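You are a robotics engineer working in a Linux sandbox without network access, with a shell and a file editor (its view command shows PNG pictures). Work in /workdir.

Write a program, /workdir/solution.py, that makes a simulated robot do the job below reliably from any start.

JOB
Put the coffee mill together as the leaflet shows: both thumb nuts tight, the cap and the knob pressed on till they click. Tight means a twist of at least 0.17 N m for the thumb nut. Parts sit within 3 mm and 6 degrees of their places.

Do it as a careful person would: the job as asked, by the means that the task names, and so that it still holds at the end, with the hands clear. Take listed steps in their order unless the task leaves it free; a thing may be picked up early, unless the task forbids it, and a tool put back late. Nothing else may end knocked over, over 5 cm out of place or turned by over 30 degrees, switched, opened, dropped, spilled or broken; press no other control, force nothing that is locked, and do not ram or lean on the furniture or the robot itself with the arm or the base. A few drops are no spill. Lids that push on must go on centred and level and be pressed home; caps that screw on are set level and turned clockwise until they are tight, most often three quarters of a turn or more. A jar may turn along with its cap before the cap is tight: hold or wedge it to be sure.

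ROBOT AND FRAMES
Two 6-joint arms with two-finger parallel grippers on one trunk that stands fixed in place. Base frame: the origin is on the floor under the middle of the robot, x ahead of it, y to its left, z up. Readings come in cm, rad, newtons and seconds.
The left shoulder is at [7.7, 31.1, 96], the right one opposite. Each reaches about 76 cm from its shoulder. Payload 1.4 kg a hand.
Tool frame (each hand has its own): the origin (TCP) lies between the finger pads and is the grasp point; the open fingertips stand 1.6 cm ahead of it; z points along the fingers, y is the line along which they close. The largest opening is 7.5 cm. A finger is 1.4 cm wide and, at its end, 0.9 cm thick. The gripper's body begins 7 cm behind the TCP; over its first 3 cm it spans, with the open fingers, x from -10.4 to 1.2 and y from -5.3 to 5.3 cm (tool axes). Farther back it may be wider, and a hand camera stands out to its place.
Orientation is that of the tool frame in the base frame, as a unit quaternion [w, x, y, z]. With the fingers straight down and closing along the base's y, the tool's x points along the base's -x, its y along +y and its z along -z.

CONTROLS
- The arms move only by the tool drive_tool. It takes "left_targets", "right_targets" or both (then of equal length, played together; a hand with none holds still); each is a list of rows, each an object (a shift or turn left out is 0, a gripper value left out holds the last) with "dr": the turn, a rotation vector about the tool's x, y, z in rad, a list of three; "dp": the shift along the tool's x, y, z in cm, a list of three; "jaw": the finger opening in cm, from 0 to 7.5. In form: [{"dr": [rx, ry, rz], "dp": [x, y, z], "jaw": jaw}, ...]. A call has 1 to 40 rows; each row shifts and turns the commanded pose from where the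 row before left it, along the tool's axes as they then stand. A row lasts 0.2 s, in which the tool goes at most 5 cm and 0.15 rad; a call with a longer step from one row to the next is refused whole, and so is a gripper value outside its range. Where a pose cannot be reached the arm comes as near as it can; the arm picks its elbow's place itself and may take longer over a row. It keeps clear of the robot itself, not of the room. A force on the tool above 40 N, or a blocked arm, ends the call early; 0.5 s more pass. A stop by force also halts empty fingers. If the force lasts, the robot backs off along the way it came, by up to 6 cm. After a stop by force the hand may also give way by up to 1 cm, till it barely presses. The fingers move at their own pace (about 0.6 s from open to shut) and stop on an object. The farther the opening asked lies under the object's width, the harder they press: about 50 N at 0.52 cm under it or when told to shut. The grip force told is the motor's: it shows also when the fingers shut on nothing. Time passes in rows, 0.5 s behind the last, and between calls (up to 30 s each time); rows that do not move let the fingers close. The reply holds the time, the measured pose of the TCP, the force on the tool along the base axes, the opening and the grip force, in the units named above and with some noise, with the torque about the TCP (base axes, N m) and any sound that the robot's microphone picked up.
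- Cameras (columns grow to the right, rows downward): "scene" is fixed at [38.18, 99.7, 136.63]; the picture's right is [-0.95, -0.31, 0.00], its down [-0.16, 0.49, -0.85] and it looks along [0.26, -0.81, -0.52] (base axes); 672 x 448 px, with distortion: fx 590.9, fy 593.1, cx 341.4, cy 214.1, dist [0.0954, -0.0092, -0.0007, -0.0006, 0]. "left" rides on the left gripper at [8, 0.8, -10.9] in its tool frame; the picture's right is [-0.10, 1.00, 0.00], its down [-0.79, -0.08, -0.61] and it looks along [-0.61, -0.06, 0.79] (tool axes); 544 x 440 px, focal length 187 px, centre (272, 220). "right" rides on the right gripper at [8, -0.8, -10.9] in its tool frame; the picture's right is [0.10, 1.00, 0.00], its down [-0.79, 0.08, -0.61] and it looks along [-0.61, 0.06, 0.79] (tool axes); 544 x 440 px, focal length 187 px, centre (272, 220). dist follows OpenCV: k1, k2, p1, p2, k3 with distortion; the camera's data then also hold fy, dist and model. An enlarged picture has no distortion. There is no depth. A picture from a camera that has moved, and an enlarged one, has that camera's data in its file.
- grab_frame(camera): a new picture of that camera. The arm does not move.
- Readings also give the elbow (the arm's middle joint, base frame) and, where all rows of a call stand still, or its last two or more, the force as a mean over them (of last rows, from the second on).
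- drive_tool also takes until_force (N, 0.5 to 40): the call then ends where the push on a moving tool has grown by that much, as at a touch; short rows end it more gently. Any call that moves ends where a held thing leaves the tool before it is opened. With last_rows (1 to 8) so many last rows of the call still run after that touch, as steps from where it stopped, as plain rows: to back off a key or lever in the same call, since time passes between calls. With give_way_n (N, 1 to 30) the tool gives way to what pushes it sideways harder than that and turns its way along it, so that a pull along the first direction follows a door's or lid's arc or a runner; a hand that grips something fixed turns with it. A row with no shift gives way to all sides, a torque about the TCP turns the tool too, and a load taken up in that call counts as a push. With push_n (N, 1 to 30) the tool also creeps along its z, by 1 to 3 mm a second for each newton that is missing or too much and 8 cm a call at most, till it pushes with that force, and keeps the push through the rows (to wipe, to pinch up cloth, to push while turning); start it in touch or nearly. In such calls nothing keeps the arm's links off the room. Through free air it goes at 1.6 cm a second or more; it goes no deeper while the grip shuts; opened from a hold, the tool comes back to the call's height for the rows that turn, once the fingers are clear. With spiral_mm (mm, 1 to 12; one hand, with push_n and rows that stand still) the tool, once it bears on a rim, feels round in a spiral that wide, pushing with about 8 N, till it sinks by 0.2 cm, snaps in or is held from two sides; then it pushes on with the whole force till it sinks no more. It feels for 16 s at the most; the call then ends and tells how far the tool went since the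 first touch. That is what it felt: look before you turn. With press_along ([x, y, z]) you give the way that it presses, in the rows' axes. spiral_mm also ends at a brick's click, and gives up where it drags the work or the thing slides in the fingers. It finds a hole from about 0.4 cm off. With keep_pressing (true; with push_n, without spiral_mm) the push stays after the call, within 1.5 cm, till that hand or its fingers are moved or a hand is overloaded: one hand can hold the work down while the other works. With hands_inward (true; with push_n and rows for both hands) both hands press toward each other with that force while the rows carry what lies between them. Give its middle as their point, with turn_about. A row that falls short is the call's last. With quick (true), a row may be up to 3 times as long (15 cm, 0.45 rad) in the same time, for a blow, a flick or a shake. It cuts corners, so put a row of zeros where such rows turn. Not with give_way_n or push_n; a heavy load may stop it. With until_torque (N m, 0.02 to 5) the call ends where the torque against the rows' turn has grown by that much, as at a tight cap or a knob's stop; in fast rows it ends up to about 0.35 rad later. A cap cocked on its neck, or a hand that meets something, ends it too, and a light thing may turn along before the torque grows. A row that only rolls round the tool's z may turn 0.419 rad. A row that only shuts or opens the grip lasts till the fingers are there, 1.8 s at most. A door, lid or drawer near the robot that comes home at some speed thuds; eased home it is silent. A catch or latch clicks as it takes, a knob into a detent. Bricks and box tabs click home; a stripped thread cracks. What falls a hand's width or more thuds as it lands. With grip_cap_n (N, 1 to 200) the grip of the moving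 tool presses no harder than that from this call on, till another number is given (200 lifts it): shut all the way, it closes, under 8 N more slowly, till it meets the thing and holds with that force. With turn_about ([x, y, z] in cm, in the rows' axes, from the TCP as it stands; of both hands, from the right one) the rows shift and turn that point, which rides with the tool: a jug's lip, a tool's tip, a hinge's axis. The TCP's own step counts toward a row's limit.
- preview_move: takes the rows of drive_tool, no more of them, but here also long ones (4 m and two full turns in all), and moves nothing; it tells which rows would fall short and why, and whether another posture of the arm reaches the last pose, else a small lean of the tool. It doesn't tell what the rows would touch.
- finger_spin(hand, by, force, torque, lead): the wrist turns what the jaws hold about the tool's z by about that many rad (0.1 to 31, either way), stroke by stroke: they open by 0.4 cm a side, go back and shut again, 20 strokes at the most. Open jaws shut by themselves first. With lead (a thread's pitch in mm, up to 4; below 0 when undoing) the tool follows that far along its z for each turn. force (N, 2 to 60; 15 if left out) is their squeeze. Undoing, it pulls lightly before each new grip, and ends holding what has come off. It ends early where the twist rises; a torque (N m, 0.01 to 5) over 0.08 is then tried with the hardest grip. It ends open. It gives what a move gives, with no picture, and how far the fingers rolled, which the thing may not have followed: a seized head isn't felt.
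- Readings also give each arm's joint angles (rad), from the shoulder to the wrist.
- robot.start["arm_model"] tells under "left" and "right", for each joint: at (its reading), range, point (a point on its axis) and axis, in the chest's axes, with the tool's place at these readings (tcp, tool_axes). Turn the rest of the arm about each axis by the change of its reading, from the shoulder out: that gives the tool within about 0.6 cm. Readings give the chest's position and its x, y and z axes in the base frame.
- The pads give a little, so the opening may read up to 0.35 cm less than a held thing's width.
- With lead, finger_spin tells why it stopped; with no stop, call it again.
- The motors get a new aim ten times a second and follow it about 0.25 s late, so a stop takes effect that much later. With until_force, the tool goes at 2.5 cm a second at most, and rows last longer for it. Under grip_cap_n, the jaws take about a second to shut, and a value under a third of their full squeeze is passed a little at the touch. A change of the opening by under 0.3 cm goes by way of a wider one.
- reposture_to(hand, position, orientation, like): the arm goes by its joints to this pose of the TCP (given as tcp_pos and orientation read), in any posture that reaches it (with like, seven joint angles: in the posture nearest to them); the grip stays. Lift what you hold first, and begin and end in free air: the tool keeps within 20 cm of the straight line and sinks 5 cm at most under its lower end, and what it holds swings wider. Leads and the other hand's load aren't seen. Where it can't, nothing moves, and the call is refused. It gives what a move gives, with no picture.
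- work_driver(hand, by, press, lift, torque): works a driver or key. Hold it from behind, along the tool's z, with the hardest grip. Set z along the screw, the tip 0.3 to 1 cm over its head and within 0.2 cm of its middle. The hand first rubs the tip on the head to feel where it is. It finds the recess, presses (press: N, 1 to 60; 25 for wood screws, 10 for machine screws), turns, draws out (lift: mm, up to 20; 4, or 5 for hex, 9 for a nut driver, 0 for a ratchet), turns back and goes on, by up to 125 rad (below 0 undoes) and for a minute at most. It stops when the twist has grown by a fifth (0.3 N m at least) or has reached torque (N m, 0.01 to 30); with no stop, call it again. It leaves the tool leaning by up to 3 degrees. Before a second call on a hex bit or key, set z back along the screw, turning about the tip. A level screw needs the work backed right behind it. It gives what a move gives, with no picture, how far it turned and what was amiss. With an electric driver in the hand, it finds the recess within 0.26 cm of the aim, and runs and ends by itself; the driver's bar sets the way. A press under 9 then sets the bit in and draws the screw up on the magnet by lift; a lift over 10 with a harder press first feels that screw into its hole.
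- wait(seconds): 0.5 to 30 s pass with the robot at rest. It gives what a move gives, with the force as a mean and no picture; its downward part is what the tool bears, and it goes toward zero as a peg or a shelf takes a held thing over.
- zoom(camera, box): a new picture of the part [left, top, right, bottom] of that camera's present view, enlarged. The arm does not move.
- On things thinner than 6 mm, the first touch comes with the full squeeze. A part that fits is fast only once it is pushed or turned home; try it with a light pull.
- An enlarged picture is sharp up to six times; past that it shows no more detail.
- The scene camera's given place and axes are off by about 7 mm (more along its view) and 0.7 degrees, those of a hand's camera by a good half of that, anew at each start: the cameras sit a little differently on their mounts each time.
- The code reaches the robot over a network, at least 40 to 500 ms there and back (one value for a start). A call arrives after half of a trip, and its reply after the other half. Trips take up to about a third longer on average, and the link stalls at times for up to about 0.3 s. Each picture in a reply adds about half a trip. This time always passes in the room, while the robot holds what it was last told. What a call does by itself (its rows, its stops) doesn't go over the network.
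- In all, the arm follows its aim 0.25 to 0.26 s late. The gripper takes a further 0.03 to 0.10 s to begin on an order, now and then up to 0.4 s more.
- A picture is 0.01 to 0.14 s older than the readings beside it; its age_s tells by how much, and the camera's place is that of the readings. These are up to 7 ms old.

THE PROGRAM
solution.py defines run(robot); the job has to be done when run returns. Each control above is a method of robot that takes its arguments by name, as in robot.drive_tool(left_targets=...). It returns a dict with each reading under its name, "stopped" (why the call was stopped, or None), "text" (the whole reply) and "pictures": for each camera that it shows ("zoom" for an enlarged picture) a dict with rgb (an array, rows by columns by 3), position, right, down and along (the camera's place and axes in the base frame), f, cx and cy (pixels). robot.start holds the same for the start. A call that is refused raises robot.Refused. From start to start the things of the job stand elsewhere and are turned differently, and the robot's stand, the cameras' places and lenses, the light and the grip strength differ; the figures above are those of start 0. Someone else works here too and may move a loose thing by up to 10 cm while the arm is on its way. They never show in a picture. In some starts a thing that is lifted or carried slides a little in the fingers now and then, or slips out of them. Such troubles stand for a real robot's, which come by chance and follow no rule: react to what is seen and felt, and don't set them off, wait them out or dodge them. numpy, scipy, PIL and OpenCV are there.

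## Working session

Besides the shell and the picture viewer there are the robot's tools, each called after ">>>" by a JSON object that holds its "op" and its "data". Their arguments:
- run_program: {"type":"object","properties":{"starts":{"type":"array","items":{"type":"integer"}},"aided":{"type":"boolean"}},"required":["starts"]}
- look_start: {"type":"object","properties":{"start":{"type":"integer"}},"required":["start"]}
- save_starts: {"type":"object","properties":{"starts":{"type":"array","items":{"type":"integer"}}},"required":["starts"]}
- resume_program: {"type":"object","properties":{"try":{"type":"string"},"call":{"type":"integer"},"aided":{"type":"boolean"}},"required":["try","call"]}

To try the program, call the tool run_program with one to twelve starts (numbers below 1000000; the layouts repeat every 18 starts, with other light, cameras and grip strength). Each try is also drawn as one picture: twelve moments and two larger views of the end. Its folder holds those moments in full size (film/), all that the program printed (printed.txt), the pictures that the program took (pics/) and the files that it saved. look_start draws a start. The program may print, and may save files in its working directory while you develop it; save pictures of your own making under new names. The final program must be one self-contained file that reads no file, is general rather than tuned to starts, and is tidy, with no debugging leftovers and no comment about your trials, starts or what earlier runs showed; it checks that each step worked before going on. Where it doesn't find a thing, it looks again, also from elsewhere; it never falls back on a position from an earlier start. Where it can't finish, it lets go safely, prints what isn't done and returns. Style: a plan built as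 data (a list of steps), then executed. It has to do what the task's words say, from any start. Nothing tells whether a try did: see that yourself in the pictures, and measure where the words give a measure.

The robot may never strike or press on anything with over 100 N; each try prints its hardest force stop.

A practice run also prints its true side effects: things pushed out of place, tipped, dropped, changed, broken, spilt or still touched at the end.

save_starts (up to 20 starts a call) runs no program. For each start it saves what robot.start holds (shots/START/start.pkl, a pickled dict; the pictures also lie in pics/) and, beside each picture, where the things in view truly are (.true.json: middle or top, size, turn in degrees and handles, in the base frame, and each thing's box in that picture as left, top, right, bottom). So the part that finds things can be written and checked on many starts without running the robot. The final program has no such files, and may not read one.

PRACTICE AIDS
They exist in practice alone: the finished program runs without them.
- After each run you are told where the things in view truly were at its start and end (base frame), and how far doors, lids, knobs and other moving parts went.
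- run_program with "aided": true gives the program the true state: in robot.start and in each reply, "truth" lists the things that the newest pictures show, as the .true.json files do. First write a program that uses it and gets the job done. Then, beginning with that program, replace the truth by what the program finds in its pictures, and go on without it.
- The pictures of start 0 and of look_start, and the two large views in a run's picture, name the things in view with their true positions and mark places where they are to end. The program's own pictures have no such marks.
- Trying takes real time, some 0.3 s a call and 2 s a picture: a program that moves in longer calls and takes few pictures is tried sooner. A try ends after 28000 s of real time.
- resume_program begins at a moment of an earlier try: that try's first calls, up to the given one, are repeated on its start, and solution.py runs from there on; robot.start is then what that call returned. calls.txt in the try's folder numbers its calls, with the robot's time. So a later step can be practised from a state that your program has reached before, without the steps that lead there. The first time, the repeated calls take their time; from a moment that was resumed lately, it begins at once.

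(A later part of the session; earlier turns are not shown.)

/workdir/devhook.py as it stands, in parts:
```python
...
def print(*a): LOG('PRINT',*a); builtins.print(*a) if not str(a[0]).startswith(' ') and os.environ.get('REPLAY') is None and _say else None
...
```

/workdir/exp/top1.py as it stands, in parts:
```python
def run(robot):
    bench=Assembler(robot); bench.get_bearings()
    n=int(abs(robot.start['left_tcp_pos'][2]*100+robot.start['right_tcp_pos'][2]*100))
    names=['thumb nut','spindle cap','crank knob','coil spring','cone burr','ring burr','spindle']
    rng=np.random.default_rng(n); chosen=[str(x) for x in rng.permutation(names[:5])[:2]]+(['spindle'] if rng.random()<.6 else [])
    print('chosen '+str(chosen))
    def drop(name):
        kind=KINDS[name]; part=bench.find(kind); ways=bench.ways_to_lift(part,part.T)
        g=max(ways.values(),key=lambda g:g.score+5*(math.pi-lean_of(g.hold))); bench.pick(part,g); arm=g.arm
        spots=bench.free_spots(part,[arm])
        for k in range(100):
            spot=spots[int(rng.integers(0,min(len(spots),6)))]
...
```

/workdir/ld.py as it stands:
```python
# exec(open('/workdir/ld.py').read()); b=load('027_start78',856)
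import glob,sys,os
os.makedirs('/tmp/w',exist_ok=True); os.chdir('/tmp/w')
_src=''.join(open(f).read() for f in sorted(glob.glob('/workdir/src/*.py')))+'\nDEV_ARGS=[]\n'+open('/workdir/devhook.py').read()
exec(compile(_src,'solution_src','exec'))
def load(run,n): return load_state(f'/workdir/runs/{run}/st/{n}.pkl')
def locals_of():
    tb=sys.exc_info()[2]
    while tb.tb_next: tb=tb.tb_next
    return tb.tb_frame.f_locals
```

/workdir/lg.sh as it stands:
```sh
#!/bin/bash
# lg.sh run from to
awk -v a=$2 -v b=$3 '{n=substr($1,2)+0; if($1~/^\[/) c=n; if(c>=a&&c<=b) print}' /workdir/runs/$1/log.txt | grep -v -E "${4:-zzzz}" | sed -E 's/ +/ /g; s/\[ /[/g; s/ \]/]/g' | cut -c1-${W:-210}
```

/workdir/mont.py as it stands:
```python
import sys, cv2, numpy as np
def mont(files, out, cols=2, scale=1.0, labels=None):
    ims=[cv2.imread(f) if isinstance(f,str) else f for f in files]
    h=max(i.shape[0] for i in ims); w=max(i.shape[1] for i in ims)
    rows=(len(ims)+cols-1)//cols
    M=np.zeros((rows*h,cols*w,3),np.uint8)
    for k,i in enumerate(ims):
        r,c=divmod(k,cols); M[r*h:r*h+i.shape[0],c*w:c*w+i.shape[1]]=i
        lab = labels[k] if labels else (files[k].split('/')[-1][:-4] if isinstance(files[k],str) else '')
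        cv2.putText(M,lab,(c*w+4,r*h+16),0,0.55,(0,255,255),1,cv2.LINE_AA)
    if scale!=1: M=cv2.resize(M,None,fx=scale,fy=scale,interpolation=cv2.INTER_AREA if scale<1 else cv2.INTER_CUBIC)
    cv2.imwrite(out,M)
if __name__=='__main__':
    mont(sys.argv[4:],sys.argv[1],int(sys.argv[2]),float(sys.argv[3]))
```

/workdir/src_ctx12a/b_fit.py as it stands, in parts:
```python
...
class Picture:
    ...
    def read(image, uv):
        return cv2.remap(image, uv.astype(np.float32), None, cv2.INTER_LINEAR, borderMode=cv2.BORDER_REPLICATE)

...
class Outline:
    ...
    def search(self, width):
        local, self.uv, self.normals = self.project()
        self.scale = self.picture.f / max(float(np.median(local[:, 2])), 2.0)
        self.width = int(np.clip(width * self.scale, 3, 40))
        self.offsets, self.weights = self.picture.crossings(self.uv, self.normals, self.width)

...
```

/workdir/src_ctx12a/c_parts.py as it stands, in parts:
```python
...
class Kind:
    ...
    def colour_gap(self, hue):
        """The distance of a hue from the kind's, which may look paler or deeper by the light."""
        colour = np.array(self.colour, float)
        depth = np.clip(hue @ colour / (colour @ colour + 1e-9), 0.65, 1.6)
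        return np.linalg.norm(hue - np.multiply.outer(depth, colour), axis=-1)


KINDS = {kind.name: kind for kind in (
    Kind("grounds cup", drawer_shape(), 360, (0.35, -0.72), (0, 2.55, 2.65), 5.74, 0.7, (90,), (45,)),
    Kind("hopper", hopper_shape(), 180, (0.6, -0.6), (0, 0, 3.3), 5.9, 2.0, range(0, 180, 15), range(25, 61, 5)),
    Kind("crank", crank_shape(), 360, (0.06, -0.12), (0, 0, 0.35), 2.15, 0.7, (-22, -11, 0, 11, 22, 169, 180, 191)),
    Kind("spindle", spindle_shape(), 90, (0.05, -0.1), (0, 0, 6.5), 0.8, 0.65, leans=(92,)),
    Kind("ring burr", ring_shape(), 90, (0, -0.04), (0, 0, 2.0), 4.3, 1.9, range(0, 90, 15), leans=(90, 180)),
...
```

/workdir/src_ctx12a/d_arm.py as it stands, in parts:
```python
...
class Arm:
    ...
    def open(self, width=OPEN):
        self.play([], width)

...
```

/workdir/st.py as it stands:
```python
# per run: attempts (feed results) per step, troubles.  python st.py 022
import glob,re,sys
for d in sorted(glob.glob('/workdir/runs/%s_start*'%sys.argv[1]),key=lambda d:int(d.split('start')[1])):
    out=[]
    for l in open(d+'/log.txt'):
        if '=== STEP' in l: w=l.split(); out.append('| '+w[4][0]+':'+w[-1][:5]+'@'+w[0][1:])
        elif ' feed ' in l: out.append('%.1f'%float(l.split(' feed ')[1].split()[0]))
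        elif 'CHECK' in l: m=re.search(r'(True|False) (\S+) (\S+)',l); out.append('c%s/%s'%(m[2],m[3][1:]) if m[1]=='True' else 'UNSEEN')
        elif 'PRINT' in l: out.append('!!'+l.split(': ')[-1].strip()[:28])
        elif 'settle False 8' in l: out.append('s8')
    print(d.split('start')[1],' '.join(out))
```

```bash
cd /workdir && W=200 ./lg.sh 031_start95 559 714 "learn|play|creep|resync|route" | sed -E "s/guide \[0\. 0\. 0\. 0\. 0\. 0\.\]//; s/'thumb nut'/n/; s/'mill'/m/" | cut -c1-190; echo; W=200 ./lg.sh 031_start102 723 879 "learn|play|creep|resync|route" | sed -E "s/guide \[0\. 0\. 0\. 0\. 0\. 0\.\]//; s/'thumb nut'/n/; s/'mill'/m/" | cut -c1-190
```

```text
[559 976s] examine thumb nut 0.43 [55.66 30.02 76.13] -101.0 hue [0.23 -0.85]
[559 976s] find thumb nut [55.14 29.84 74.54] cpu 14.6
[559 976s] pick thumb nut left score 0.76 tilt 20 heads [0. -67.22]
[562 1001s] examine thumb nut 0.71 [55.16 29.93 74.56] 0.0 hue [0.32 -0.88]
[566 1007s] settle 0.9 1 [-0.1 -0.14 0.07 -0.09 0.55 -0.05]
[569 1010s] inspect 0.7545053323186628 inhand [-0. -0.01 0.14 0.63 0.23 0.15]
[577 1040s] inspect 0.6657307879974979 inhand [0.07 -0.01 0.08 0.55 0.63 0.24]
[580 1040s] sight {n: [0.62, 0.68, 0.69], m: [0.7, 0.87, 0.7]} inhand [0.12 -0. 0.04 1.13 0.51 -0.11] part [5.72 -0.08 12.89 0.97 0.78 14.63] 
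[581 1045s] settle 0.6 1 [-0.01 -0.03 -0.11 -0.62 -0.6 0.4]
[586 1048s] sight {n: [0.44, 0.65, 0.64], m: [0.71, 0.87, 0.71]} inhand [0.18 -0. 0.01 0.01 0.85 -0.87] part [5.93 -0.08 11.63 -0.21 0.82 14.21] 
[594 1057s] settle 1.8 8 [0.03 -0.09 -0.07 -0.07 -1.05 -0.21]
[598 1067s] feed 0.73 [-2.4 0.9 -1.2]
[602 1068s] sight {n: [0.53, 0.66, 0.67], m: [0.73, 0.87, 0.71]} inhand [0.15 -0.01 0.02 0.15 0.11 -1.16] part [5.88 -0.16 11.91 0.11 0.15 14.74] 
[607 1074s] settle 1.0 5 [-0.02 -0.05 0. -0.19 -0.01 -0.17]
[611 1079s] feed 0.07 [2.7 -0.3 2.8]
[612 1079s] inspect 0.7222792194291001 inhand [0.2 0.02 0.59 9.49 -5.37 -1.73]
[612 1079s] course False [0.06 -0.06 0.63 10.25 -3.91 -0.]
[616 1084s] PRINT fit thumb nut: the thumb nut is not to be made out in the fingers
[617 1087s] STATE thumb nut 617
[617 1087s] === STEP fit thumb nut
[623 1104s] inspect 0.7936064950369739 inhand [-0.08 0.01 -0.01 -1.19 0.39 -1.53]
[626 1104s] sight {n: [0.63, 0.81, 0.59], m: [0.72, 0.69, 0.69]} inhand [-0.06 0.01 -0.02 -1.25 0.37 -1.4] part [5.82 -0.56 12.48 -0.92 -0.92 60.24] 
[627 1109s] settle 0.8 1 [0.03 -0. -0.23 0.82 0.84 -0.]
[632 1112s] sight {n: [0.65, 0.81, 0.62], m: [0.74, 0.69, 0.72]} inhand [-0.07 0.01 -0.01 -0.38 0.07 -1.57] part [5.95 -0.08 12.37 -0.24 -0.3 59.88] 
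[634 1115s] settle 1.6 2 [-0.08 -0.05 -0.49 -0.05 -0.13 -0.31]
[638 1125s] feed 1.93 [0.5 -0.4 0.3]
[642 1126s] sight {n: [0.66, 0.8, 0.58], m: [0.74, 0.68, 0.7]} inhand [-0.08 -0. -0.02 -0.38 -0.29 -1.66] part [5.97 0.11 12.32 0.08 -0.48 59.98] 
[644 1130s] settle 3.5 2 [-0.1 -0.17 -0.44 -0.27 -0.2 -0.29]
[648 1140s] feed 1.93 [0.8 0.1 0.6]
[652 1141s] sight {n: [0.61, 0.77, 0.65], m: [0.75, 0.69, 0.71]} inhand [-0.09 0. -0.02 0.2 -0.35 -1.57] part [5.88 -0.12 12.32 0.4 0.01 60.44] 
[654 1145s] settle 1.4 2 [-0.05 -0.04 -0.4 -0.37 0.14 -0.29]
[658 1156s] feed 1.92 [-1.2 -0.1 0.2]
[662 1157s] sight {n: [0.65, 0.79, 0.63], m: [0.75, 0.68, 0.71]} inhand [-0.09 -0. -0.02 -0.49 -0.33 -1.61] part [6.05 0.22 12.34 0.06 -0.58 60.13] 
[666 1162s] settle 1.9 4 [-0.2 0.02 -0.44 -0.45 -0.03 -0.14]
[670 1172s] feed 1.83 [-3.1 2. 2.]
[674 1174s] sight {n: [0.66, 0.79, 0.6], m: [0.73, 0.71, 0.7]} inhand [-0.1 -0. -0.01 -0.31 -0.15 -0.96] part [5.98 -0.02 12.33 -0.01 -0.35 60.77] 
[676 1177s] settle 3.8 2 [0.12 -0.06 -0.45 -0.44 -0.15 -0.39]
[680 1187s] feed 1.86 [-2.9 0.9 1.9]
[684 1188s] sight {n: [0.64, 0.8, 0.61], m: [0.76, 0.71, 0.71]} inhand [-0.09 -0. -0.02 -0.44 -0.15 -0.93] part [5.97 -0.04 12.35 -0.08 -0.46 60.03] 
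[685 1191s] settle 3.8 1 [0.08 -0.12 -0.47 -0.14 -0.13 -0.05]
[689 1201s] feed 1.82 [-2.8 1.5 2.5]
[693 1202s] sight {n: [0.66, 0.8, 0.6], m: [0.74, 0.67, 0.72]} inhand [-0.1 -0. -0.01 -0.39 -0.25 -0.66] part [6. -0. 12.35 0.03 -0.46 60.46] 
[694 1205s] settle 2.2 1 [0.01 -0.05 -0.44 -0.47 -0.16 -0.11]
[698 1215s] feed 1.78 [-3.3 1.3 2.1]
[699 1216s] PRINT fit thumb nut: the thumb nut does not go in
[705 1228s] inspect 0.7334935316186532 inhand [-0.22 0.01 0.04 0.73 0.27 -0.62]
[706 1231s] settle 0.4 0 [-0.06 -0.17 0.05 -0.2 -0.22 -0.22]
[714 1238s] examine thumb nut 0.7 [34.87 -6.3 74.52] -45.0 hue [0.29 -0.94]
[714 1238s] STATE thumb nut 714
[714 1238s] === STEP fit thumb nut
[714 1238s] pick thumb nut right score 1.12 tilt 40 heads [44.98 67.74]

[723 1092s] CHECK thumb nut True 0.02 0.6 [-6.02 0. 9.87 2.59 -0.44 1.28]
[723 1092s] STATE thumb nut 723
[723 1092s] === STEP fit thumb nut
[723 1092s] pick thumb nut left score 0.42 tilt 30 heads [15. -73.3]
[726 1102s] examine thumb nut 0.7 [62.99 51.1 74.57] 15.0 hue [0.23 -0.85]
[729 1106s] settle 0.7 0 [0.13 0.05 -0.07 0.08 0.06 0.02]
[732 1109s] inspect 0.7544862152460592 inhand [0.11 -0. -0.02 0.07 -0.21 -0.18]
[754 1139s] inspect 0.4919514407955381 inhand [-0.54 0.02 0.25 -0.2 0.45 0.]
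[757 1139s] sight {n: [0.54, 0.61, 0.25], m: [0.77, 0.75]} inhand [-0.55 -0.03 0.24 -1.71 -1.62 -0.17] part [5.52 -0.06 13.1 -1.7 -1.63 0.21] guide [0. 0. 0. -0. -0. 0.]
[758 1143s] settle 0.8 1 [-0.03 -0.01 0.13 0.36 1.1 -0.3]
[763 1145s] sight {n: [0.35, 0.61, 0.28], m: [0.8, 0.74]} inhand [-0.53 -0.01 0.29 3.51 2.04 -0.43] part [6.06 0.04 12.09 3.48 2.09 0.35] guide [0. 0. 0. -0. -0. 0.]
[768 1150s] settle 0.9 5 [-0.01 -0.02 -0.12 -0. -0.15 1.06]
[772 1160s] feed 1.09 [0.9 -1.1 2.5]
[776 1161s] sight {m: [0.76, 0.73], n: [0.56, 0.35]} inhand [-0.54 0.12 0.25 0.74 -1.58 -0.65] part [6.06 -0.01 11.83 0.76 -1.57 0.14] guide [0. 0. 0. -0. -0. 0.]
[784 1169s] settle 3.2 8 [-0.13 0.15 -0.02 0.72 0.6 0.57]
[788 1179s] feed 1.11 [0.9 -0.7 0.3]
[792 1180s] sight {m: [0.76, 0.72], n: [0.33]} inhand [-0.35 0.16 0.33 0.49 -0.83 -0.44] part [6.09 -0.01 11.71 0.51 -0.82 0.92] guide [0. 0. 0. -0. -0. 0.]
[800 1189s] settle 4.1 8 [-0.1 -0.22 0.09 -0.4 -0.2 -0.37]
[805 1191s] sight {m: [0.75, 0.72], n: [0.35]} inhand [-0.35 0.18 0.36 0.62 -1.26 -0.42] part [6.07 0.04 11.76 0.64 -1.24 0.65] guide [0. 0. 0. -0. -0. 0.]
[811 1198s] settle 0.5 6 [0.03 -0.01 0.14 -0.15 -0.02 -0.28]
[815 1208s] feed 1.28 [0.7 0.3 0.2]
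[819 1209s] sight {m: [0.76, 0.72], n: [0.82, 0.35]} inhand [-0.35 0.17 0.4 0.35 -1.84 -0.25] part [5.94 -0.01 12. 0.38 -1.83 0.76] guide [0. 0. 0. -0. -0. 0.]
[823 1213s] settle 0.8 4 [-0.01 -0.01 0.1 0.49 0.18 -0.82]
[827 1223s] feed 1.22 [-1.7 0. 2.6]
[831 1224s] sight {n: [0.86, 0.86, 0.34], m: [0.76, 0.73]} inhand [-0.42 0.26 0.34 0.64 2. -0.38] part [5.86 0.14 12.06 0.61 2.01 0.35] guide [0. 0. 0. -0. -0. 0.]
[834 1228s] settle 0.8 3 [-0.02 -0.03 -0.08 -0.11 -0.86 0.29]
[838 1238s] feed 1.20 [-0.4 -0.4 3.1]
[857 1250s] sight {m: [0.76, 0.73], n: [0.35]} inhand [-0.37 0.26 0.37 -0.1 -2.54 -0.29] part [6.19 0.14 11.75 -0.07 -2.54 0.43] guide [0. 0. 0. -0. -0. 0.]
[859 1253s] settle 0.9 2 [0.03 -0.03 0.06 -0.11 1.1 -0.23]
[863 1263s] feed 1.18 [-2.3 -0.5 3.3]
[864 1264s] PRINT fit thumb nut: the thumb nut does not go in
[870 1276s] inspect 0.6100996758022086 inhand [-0.08 0.05 0.06 -1.96 4.44 -0.25]
[871 1279s] settle 0.4 0 [0.04 -0.19 -0.08 0.03 -0.37 0.04]
[879 1286s] examine thumb nut 0.7 [41.19 -2.95 74.52] -44.6 hue [0.29 -0.99]
[879 1286s] STATE thumb nut 879
[879 1286s] === STEP fit thumb nut
[879 1286s] pick thumb nut left score 1.47 tilt 20 heads [-59.63 -58.52]
```

```bash
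cd /workdir && ls runs/031_start102/ov | grep -E "^07[3-7]"; python mont.py v/a.png 3 0.75 runs/031_start102/ov/0732_inspect.jpg runs/031_start102/ov/0754_inspect.jpg runs/031_start102/ov/0870_inspect.jpg runs/031_start101/ov/0816_inspect.jpg runs/031_start95/ov/0612_inspect.jpg runs/031_start95/ov/0577_inspect.jpg; python mont.py v/b.png 1 0.8 runs/031_start102/ov/0757_sight.jpg runs/031_start102/ov/0776_sight.jpg; W=200 ./lg.sh 031_start102 732 757 "learn|play" | cut -c1-150
```

```text
0732_inspect.jpg
0754_inspect.jpg
0757_sight.jpg
0763_sight.jpg
0776_sight.jpg
[732 1109s] inspect 0.7544862152460592 inhand [0.11 -0. -0.02 0.07 -0.21 -0.18]
[732 1109s] route left [[47.0, 13.0, 104.0], [54.0, 11.0, 93.0], [54.0, 11.0, 89.0]] cpu 2.9
[733 1121s] route right [[38.0, -0.0, 98.0]] cpu 0.7
[734 1123s] resync right moved [0.05 0.05 -0.03 0.03 0.03 -0.]
[736 1127s] creep right 0.08 elbow 101
[738 1127s] creep left 0.15 elbow 63
[740 1129s] creep left 0.16 elbow 63
[742 1131s] creep left 0.15 elbow 63
[744 1132s] creep left 0.15 elbow 63
[746 1134s] creep left 0.15 elbow 63
[748 1135s] creep left 0.14 elbow 63
[750 1136s] creep left 0.14 elbow 63
[752 1138s] creep left 0.14 elbow 63
[754 1139s] creep left 0.14 elbow 63
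[754 1139s] inspect 0.4919514407955381 inhand [-0.54 0.02 0.25 -0.2 0.45 0.]
[757 1139s] creep right 0.12 elbow 102
[757 1139s] sight {'thumb nut': [0.54, 0.61, 0.25], 'mill': [0.77, 0.75]} inhand [-0.55 -0.03 0.24 -1.71 -1.62 -0.17] part [5.52 -0.06 13.1 -1.7 -1.63
```

View /workdir/v/a.png

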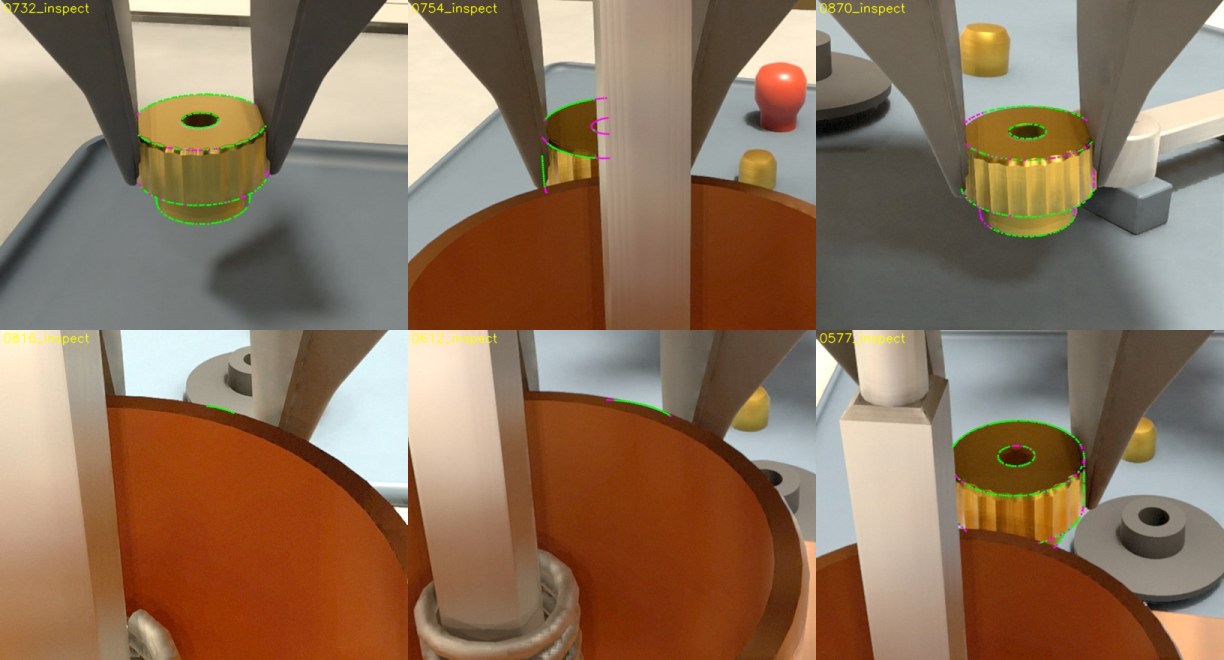

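View /workdir/v/b.png

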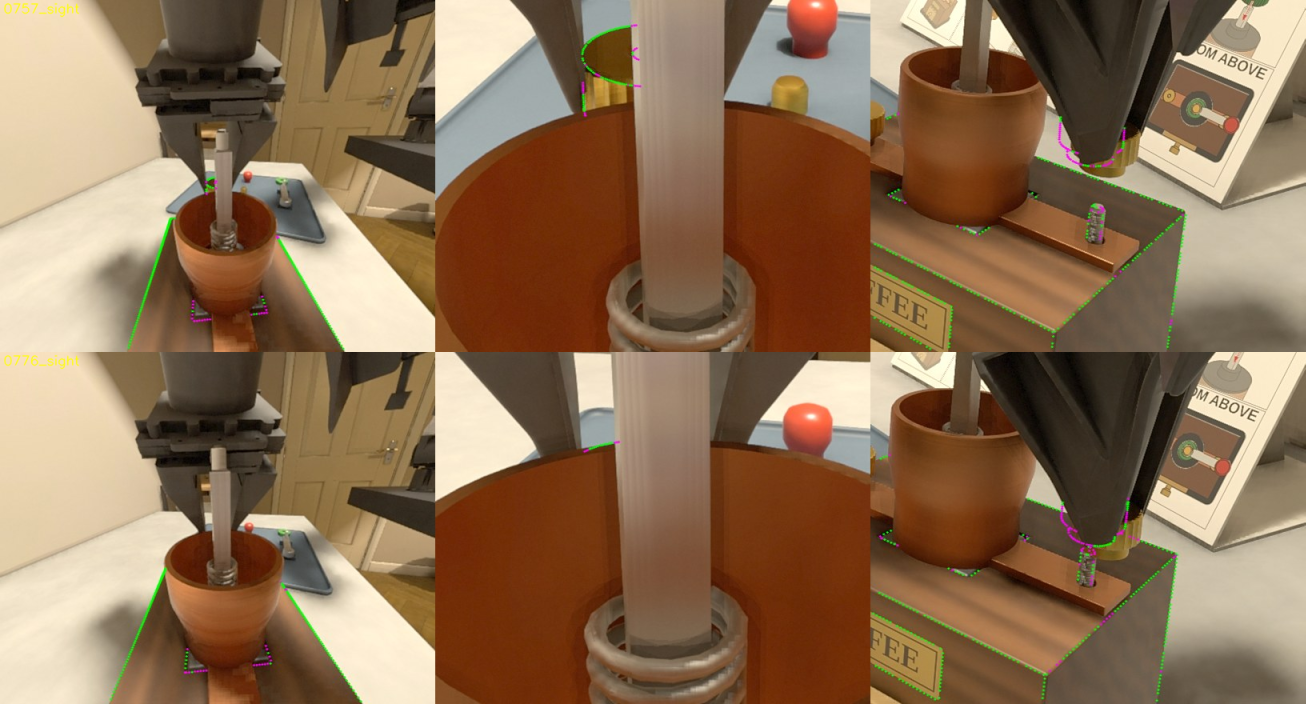

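```bash
cd /workdir && F="learn|creep|resync|route"; W=230 ./lg.sh 031_start105 571 626 "$F|play" | sed -E "s/guide \[0\. 0\. 0\. 0\. 0\. 0\.\]//; s/'thumb nut'/n/; s/'mill'/m/" | cut -c1-170; echo ---97; n=$(grep "blocked" runs/031_start97/log.txt | head -1 | sed -E 's/\[([0-9]+) .*/\1/'); W=230 ./lg.sh 031_start97 $((n-12)) $((n+8)) "$F" | sed -E "s/sag \[[^]]*\]//; s/\{[^}]*\}//" | cut -c1-200; cat src/e_search.py | sed -n 1,62p
```

```text
[571 1176s] CHECK thumb nut True 0.06 0.66 [-5.97 -0.01 9.91 0.79 -0.77 -0.67]
[571 1176s] STATE thumb nut 571
[571 1176s] === STEP fit thumb nut
[571 1176s] pick thumb nut left score -3.40 tilt 30 heads [0. -63.08]
[574 1187s] examine thumb nut 0.73 [62.81 32.73 74.53] 0.0 hue [0.28 -0.92]
[580 1196s] settle 0.3 3 [0.03 -0.02 -0.04 -0.24 0.44 -0.08]
[583 1199s] inspect 0.7681666643108204 inhand [0.05 -0. -0.21 0.29 -0.09 -0.11]
[590 1219s] inspect 0.5520130777583575 inhand [0.46 -0.01 -0.42 -3.09 1.23 -0.18]
[593 1219s] sight {n: [0.4, 0.55, 0.54], m: [0.8, 0.77]} inhand [0.11 -0.03 -0.25 -2.99 -0.01 -0.26] part [5.89 0.03 13.26 -2.99 -0.03 0.03] guide [0. 0. 0. 0. -0. 0.]
[594 1227s] settle 0.9 1 [0.09 -0.14 0.3 0.7 0.67 -0.11]
[594 1227s] PRINT fit thumb nut: the left arm does not reach that far
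[594 1227s] STATE thumb nut 594
[594 1227s] === STEP fit thumb nut
[597 1229s] inspect 0.7623512421635694 inhand [0.03 0. -0.2 2.51 -0.54 -0.03]
[600 1229s] sight {n: [0.6, 0.73, 0.69], m: [0.73, 0.8, 0.77]} inhand [0. 0.01 -0.19 3.02 -1.19 -0.87] part [6.11 0.3 13.58 3.23 -0.36 14.3] guide [0. 0. 0. 0. -0. 0.]
[601 1236s] settle 1.7 1 [0.1 0.31 -0.38 -1.52 -1.82 0.77]
[606 1239s] sight {n: [0.63, 0.79, 0.62], m: [0.75, 0.78, 0.76]} inhand [0.19 -0.04 -0.27 0.19 -0.1 -1.44] part [6.28 -0.1 11.7 0.21 -0.05 14.27] guide [0. 0. 0. 0. -0. 0
[611 1247s] settle 0.9 5 [-0.02 0.04 -0.02 0.07 -0.91 -0.56]
[615 1257s] feed 0.49 [0.1 -1. 4.5]
[621 1261s] sight {n: [0.59, 0.76, 0.67], m: [0.76, 0.77, 0.78]} inhand [0.23 -0.03 -0.28 0.06 0.51 -2.1] part [6. 0.05 12.02 -0.09 0.5 14.14] guide [0. 0. 0. 0. -0. 0.]
[625 1268s] settle 2.3 4 [-0.11 -0.02 0.21 -0.14 -1.25 0.47]
---97
[979 1953s] play right 3 at [54.38 8.04 96.5] lag [-0.17 -0.68 0.41 -0.33 -0.19 0.19]  F [1.8 1.9 0.2] jaw 1.69
[982 1953s] sight  inhand [0.13 0. 0.03 0.33 -0.46 0.
[983 1957s] play right 1 at [54.39 7.97 96.49] lag [-0.14 -0.73 0.49 -0.5 0.23 0.32]  F [-2.1 -0.6 -1.2] jaw 1.69
[983 1957s] settle 1.0 1 [0.02 -0.04 -0.12 1.04 -0.54 -0.15]
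[984 1958s] play right 1 at [54.43 8.01 96.04] lag [-0.18 1.48 -0.15 0.21 0.04 0.29]  F [-1.8 -0.9 0.5] jaw 1.69
[985 1960s] play right 1 at [54.48 7.92 95.57] lag [0.08 -0.71 -0.11 0.02 0.14 0.18]  F [1.9 0.4 -0.1] jaw 1.69
[986 1961s] play right 2 at [54.4 7.96 95.01] lag [-0.14 -1.2 1.24 -1.13 -0.23 0.53]  F [2.2 0.7 0.2] jaw 1.69
[987 1962s] play right 2 at [54.39 7.93 94.93] lag [0.13 0.41 1.12 2.18 -0.16 0.47]  F [2.8 2.7 2.4] jaw 1.69
[987 1962s] feed -0.08 [2.8 2.7 2.4]
[988 1962s] inspect 0.7935911589548023 inhand [0.17 0. 0.02 -0.39 -0.9 0.18]
[988 1962s] course True [-0. -0.01 -0.14 0.44 -0.15 -0.]
[989 1965s] play right 2 at [54.33 7.94 94.68] lag [-0.16 3.26 1.7 7.04 -0.14 0.3]  F [1.4 0.4 7.7] jaw 1.69
[990 1967s] play right 2 at [54.15 7.89 94.54] lag [0.04 4.62 1.69 9.01 -0.12 0.32]  F [-2. -1.2 8.1] jaw 1.69
[991 1968s] TEXT ['heard: snap', 'stops so far: 1', 'stopped in row 2 (right hand): the arm was blocked; the commanded pose is now the measured one'] stopped in row 2 (right hand): the arm was blocked
[991 1968s] PRINT press_on spindle cap: the right arm stopped: stopped in row 2 (right hand): the arm was blocked; the commanded pose is now the measured one
[991 1968s] STATE spindle cap 991
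[991 1968s] === STEP press_on spindle cap
[994 1968s] sight  inhand [0.09 -0. 0.03 -0.95 -0.56 0.29] part [0.15 0.05 19.03 1.07 
[995 1972s] TEXT ['stops so far: 1'] None
[995 1972s] play right 1 at [54.4 7.99 94.78] lag [-0.02 -0.28 0.64 -0.4 0.01 0.07]  F [0. -0.4 0.5] jaw 1.69
[996 1974s] TEXT ['stops so far: 1'] None
[996 1974s] play right 1 at [54.41 7.98 94.78] lag [-0. -0.26 0.61 -0.39 0.01 0.07]  F [-0.6 0. -0.9] jaw 3.0
[997 1975s] TEXT ['stops so far: 1'] None
[997 1975s] play right 3 at [53.35 7.27 95.2] lag [-0.05 -1.23 0.69 -1.1 0.01 0.07]  F [3.2 2.2 -0.2] jaw 3.0
[998 1976s] TEXT ['stops so far: 1'] None
[999 1978s] TEXT ['stops so far: 1'] None
[999 1978s] play right 2 at [52. 6.15 97.87] lag [0. -1.16 1.37 0.27 -0. 0.06]  F [1.7 1. 1.3] jaw 3.0


# ---------------------------------------------------------------- finding things in a picture

def level_grid(middle, radius, step):
    a = np.arange(-radius, radius + 1e-6, step)
    return np.stack(np.meshgrid(a, a, [0.0]), -1).reshape(-1, 3) + middle


def hues(colours):
    return np.log((colours[..., [0, 2]] + 4) / (colours[..., 1:2] + 4))


def search(picture, shape, spots, turns, slack, others=(), keep=6):
    """The poses, among all spots and turns, at which the shape's edges find most support; the best first."""
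    probe, found = Body("probe", shape), []
    cells = np.unique(np.floor((spots - spots.min(0)) / 14), axis=0, return_inverse=True)[1].ravel() if len(spots) else []
    for cell in set(cells):
        group = spots[cells == cell]
        middle = group[np.argmin(np.linalg.norm(group - group.mean(0), axis=1))]
        for turn in turns:
            probe.T = shape.resting(middle, turn)
            outline = Outline(picture, probe, others, 70)
            if len(outline) > 12:
                scores = outline.scores(group - middle, slack)
                for _ in range(3):
                    best = np.argmax(scores)
                    found.append((scores[best], shifted(probe.T, group[best] - middle)))
                    scores[np.linalg.norm(group - group[best], axis=1) < 3 * slack] = 0
    chosen = []
    for _, T in sorted(found, key=lambda entry: -entry[0]):
        if len(chosen) < keep and all(size_of(gap_between(T, other), shape.reach) > 4 * slack for other in chosen):
            chosen.append(T)
    return chosen


def yaws(middle, span, step):
    """Turns about the vertical, in degrees."""
    return [rot(UP * angle * DEG) for angle in np.arange(middle - span / 2, middle + span / 2, step)]


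def in_sight(eye, points, screens):
    """Those of the points that none of the screens hides from the eye."""
    for screen in screens:
        back = inv(screen.world)
        points = points[~screen.shape.hides(apply(back, eye), apply(back, points))]
    return points


def share_in_sight(eye, part, screens):
    """How much of that side of a part which faces the eye is not hidden by other things."""
    facing = in_sight(eye, apply(part.world, part.kind.skin), [part])
    return len(in_sight(eye, facing, screens)) / max(len(facing), 1)


def colour_gap(picture, part, others):
    """How far the colour seen on a part is from that of its kind."""
    uv = picture.project(in_sight(picture.camera.place, apply(part.world, part.kind.skin), {part, *others}))
    uv = uv[picture.inside(uv)]
    if len(uv) < 5:
        return math.inf
    return part.kind.colour_gap(np.median(hues(picture.read(picture.smooth, uv[None])[0]), axis=0))
```

```bash
cd /workdir && export OMP_NUM_THREADS=1 && cat > /tmp/b.py <<'EOF'
exec(open('/workdir/ld.py').read())
import re,collections
d=collections.defaultdict(list)
for f in glob.glob('/workdir/runs/02[5-9]_*/log.txt')+glob.glob('/workdir/runs/03*/log.txt'):
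    for l in open(f):
        m=re.search(r'examine ([a-z ]+) (-?[\d.]+) .*hue \[ *(-?[\d.]+) +(-?[\d.]+) *\]',l)
        if m and float(m[2])>.63: d[m[1]].append((KINDS[m[1]].colour_gap(np.array([float(m[3]),float(m[4])])),float(m[3]),float(m[4])))
for k,v in d.items():
    v=np.array(v); builtins.print(k,len(v),'gap q',np.quantile(v[:,0],[.5,.95,.99,1]),'hue r',np.quantile(v[:,1],[0,.5,1]),'b',np.quantile(v[:,2],[0,.5,1]),KINDS[k].colour)
EOF
python /tmp/b.py; python st.py 031 | cut -c1-220
```

```text
grounds cup 97 gap q [0.01 0.05 0.06 0.07] hue r [0.27 0.37 0.44] b [-0.88 -0.76 -0.66] (0.35, -0.72)
spindle 86 gap q [0.01 0.06 0.07 0.07] hue r [-0.03  0.06  0.14] b [-0.18 -0.13 -0.07] (0.05, -0.1)
ring burr 107 gap q [0.03 0.09 0.11 0.13] hue r [-0.09  0.01  0.12] b [-0.16 -0.07  0.  ] (0, -0.04)
cone burr 129 gap q [0.02 0.06 0.07 0.07] hue r [0.01 0.1  0.19] b [-0.27 -0.2  -0.12] (0.1, -0.2)
thumb nut 282 gap q [0.06 0.2  0.23 0.31] hue r [0.08 0.22 0.52] b [-1.21 -0.78 -0.58] (0.14, -0.7)
coil spring 91 gap q [0.02 0.06 0.08 0.08] hue r [-0.03  0.06  0.16] b [-0.19 -0.12 -0.05] (0.07, -0.1)
hopper 96 gap q [0.02 0.05 0.06 0.08] hue r [0.48 0.57 0.71] b [-0.67 -0.57 -0.48] (0.6, -0.6)
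crank 94 gap q [0.02 0.05 0.12 0.59] hue r [-0.02  0.05  0.33] b [-0.73 -0.12 -0.06] (0.06, -0.12)
hopper cover 85 gap q [0.02 0.05 0.08 0.1 ] hue r [0.01 0.08 0.2 ] b [-0.25 -0.13 -0.05] (0.07, -0.12)
setting ring 74 gap q [0.05 0.12 0.15 0.16] hue r [-0.66 -0.56 -0.24] b [-1.07 -0.92 -0.63] (-0.53, -0.92)
crank knob 120 gap q [0.04 0.11 0.22 0.3 ] hue r [0.64 0.92 1.38] b [-0.51 -0.13 -0.02] (1.0, -0.15)
spindle cap 126 gap q [0.03 0.13 0.17 0.45] hue r [-0.02  0.17  0.36] b [-1.13 -0.82 -0.05] (0.15, -0.75)
90 | f:cup@34 -0.0 c4.78/.69 | p:cup@95 0.2 c0.06/.72 | f:spind@123 0.0 c0.01/.77 | f:burr@194 -0.0 c0.03/.77 | f:burr@281 1.5 -0.0 c0.02/.75 | f:sprin@375 6.2 6.2 6.2 c0.07/.65 | f:hoppe@479 0.6 0.7 0.0 c0.06/.73 | f:nu
93 | f:cup@33 -0.2 c4.63/.65 | p:cup@74 0.2 c0.07/.71 | f:spind@92 -0.1 c0.01/.74 | f:burr@133 -0.1 c0.03/.78 | f:burr@182 -0.1 c0.04/.7 | f:sprin@227 0.0 c0.04/.63 | f:hoppe@287 -0.0 c0.07/.69 | f:nut@355 -0.1 c0.64/.6 
95 | f:cup@45 -0.1 c4.76/.63 | p:cup@88 0.1 c0.11/.7 | f:spind@107 -0.0 c0.03/.74 | f:burr@145 0.0 c-0.01/.74 | f:burr@200 0.0 c0.03/.73 | f:sprin@246 0.1 c0.02/.64 | f:hoppe@292 -0.0 c0.1/.67 | f:nut@342 -0.0 c0.62/.61 
96 | f:cup@37 -0.2 c4.61/.68 | p:cup@84 0.1 c0.14/.75 | f:spind@103 -0.0 c0.03/.78 | f:burr@153 -0.0 c0.04/.8 | f:burr@208 0.0 c0.02/.75 | f:sprin@245 7.3 7.3 7.4 6.1 c-0.03/.66 | f:hoppe@334 -0.1 c0.06/.7 | f:nut@406 -0
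97 | f:cup@33 -0.2 c4.51/.62 | p:cup@72 0.2 c0.1/.7 | f:spind@89 -0.0 c0.03/.74 | f:burr@130 0.1 c0.04/.74 | f:burr@179 -0.0 c0.03/.68 | f:sprin@223 0.2 c-0.12/.62 | f:hoppe@265 0.1 c0.04/.71 | f:nut@311 0.0 c0.68/.63 | 
98 | f:cup@33 0.1 c4.94/.64 | p:cup@79 0.3 c0.02/.71 | f:spind@100 -0.0 c0.04/.77 | f:burr@141 -0.0 c0.03/.76 | f:burr@198 -0.1 c0.03/.75 | f:sprin@238 5.8 5.7 5.8 c0.0/.65 | f:hoppe@301 -0.1 c0.09/.69 | f:nut@343 0.1 c0
100 | f:cup@35 -0.2 c4.58/.65 | p:cup@75 0.1 c0.06/.71 | f:spind@91 -0.0 c0.02/.76 | f:burr@132 -0.1 c0.04/.76 | f:burr@196 -0.1 c0.04/.71 | f:sprin@238 0.1 c0.06/.7 | f:hoppe@291 -0.2 c0.06/.71 | f:nut@334 0.0 c0.64/.66
101 | f:cup@33 -0.2 c4.52/.62 | p:cup@79 0.2 c0.12/.71 | f:spind@98 0.0 c0.01/.74 | f:burr@148 -0.1 c-0.01/.76 | f:burr@206 1.5 1.5 1.6 -0.1 c0.04/.71 | f:sprin@304 0.0 c0.04/.66 | f:hoppe@360 -0.1 c0.05/.72 | f:nut@407 
102 | f:cup@39 -0.2 c4.59/.67 | p:cup@79 -0.1 c0.12/.73 | f:spind@97 -0.0 c0.04/.75 | f:burr@142 -0.0 c0.01/.77 | f:burr@230 1.6 1.5 1.6 -0.0 c0.04/.73 | f:sprin@323 0.1 c0.03/.68 | f:hoppe@371 -0.1 c0.05/.68 | f:nut@421
103 | f:cup@39 -0.2 c4.56/.63 | p:cup@83 0.3 c0.03/.71 | f:spind@100 0.0 c0.04/.72 | f:burr@141 0.1 c0.02/.77 | f:burr@190 0.0 c0.03/.7 | f:sprin@240 7.3 0.1 c0.03/.66 | f:hoppe@305 -0.0 c0.05/.72 | f:nut@352 0.1 c0.64/.
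105 | f:cup@33 -0.3 c4.44/.66 | p:cup@79 -0.1 c0.08/.72 | f:spind@99 0.0 c0.01/.76 | f:burr@146 -0.0 c0.0/.75 | f:burr@198 !!the ring burr is not where i | f:burr@206 !!the part slipped out of the  | f:burr@228 -0.1 c0.0
107 | f:cup@45 -0.1 c4.68/.64 | p:cup@88 0.1 c0.07/.72 | f:spind@103 -0.1 c0.05/.73 | f:burr@146 !!the cone burr is not where i | f:burr@153 -0.1 c0.05/.75 | f:burr@210 -0.1 c0.02/.71 | f:sprin@254 -0.1 c0.14/.6 | f:hopp
```

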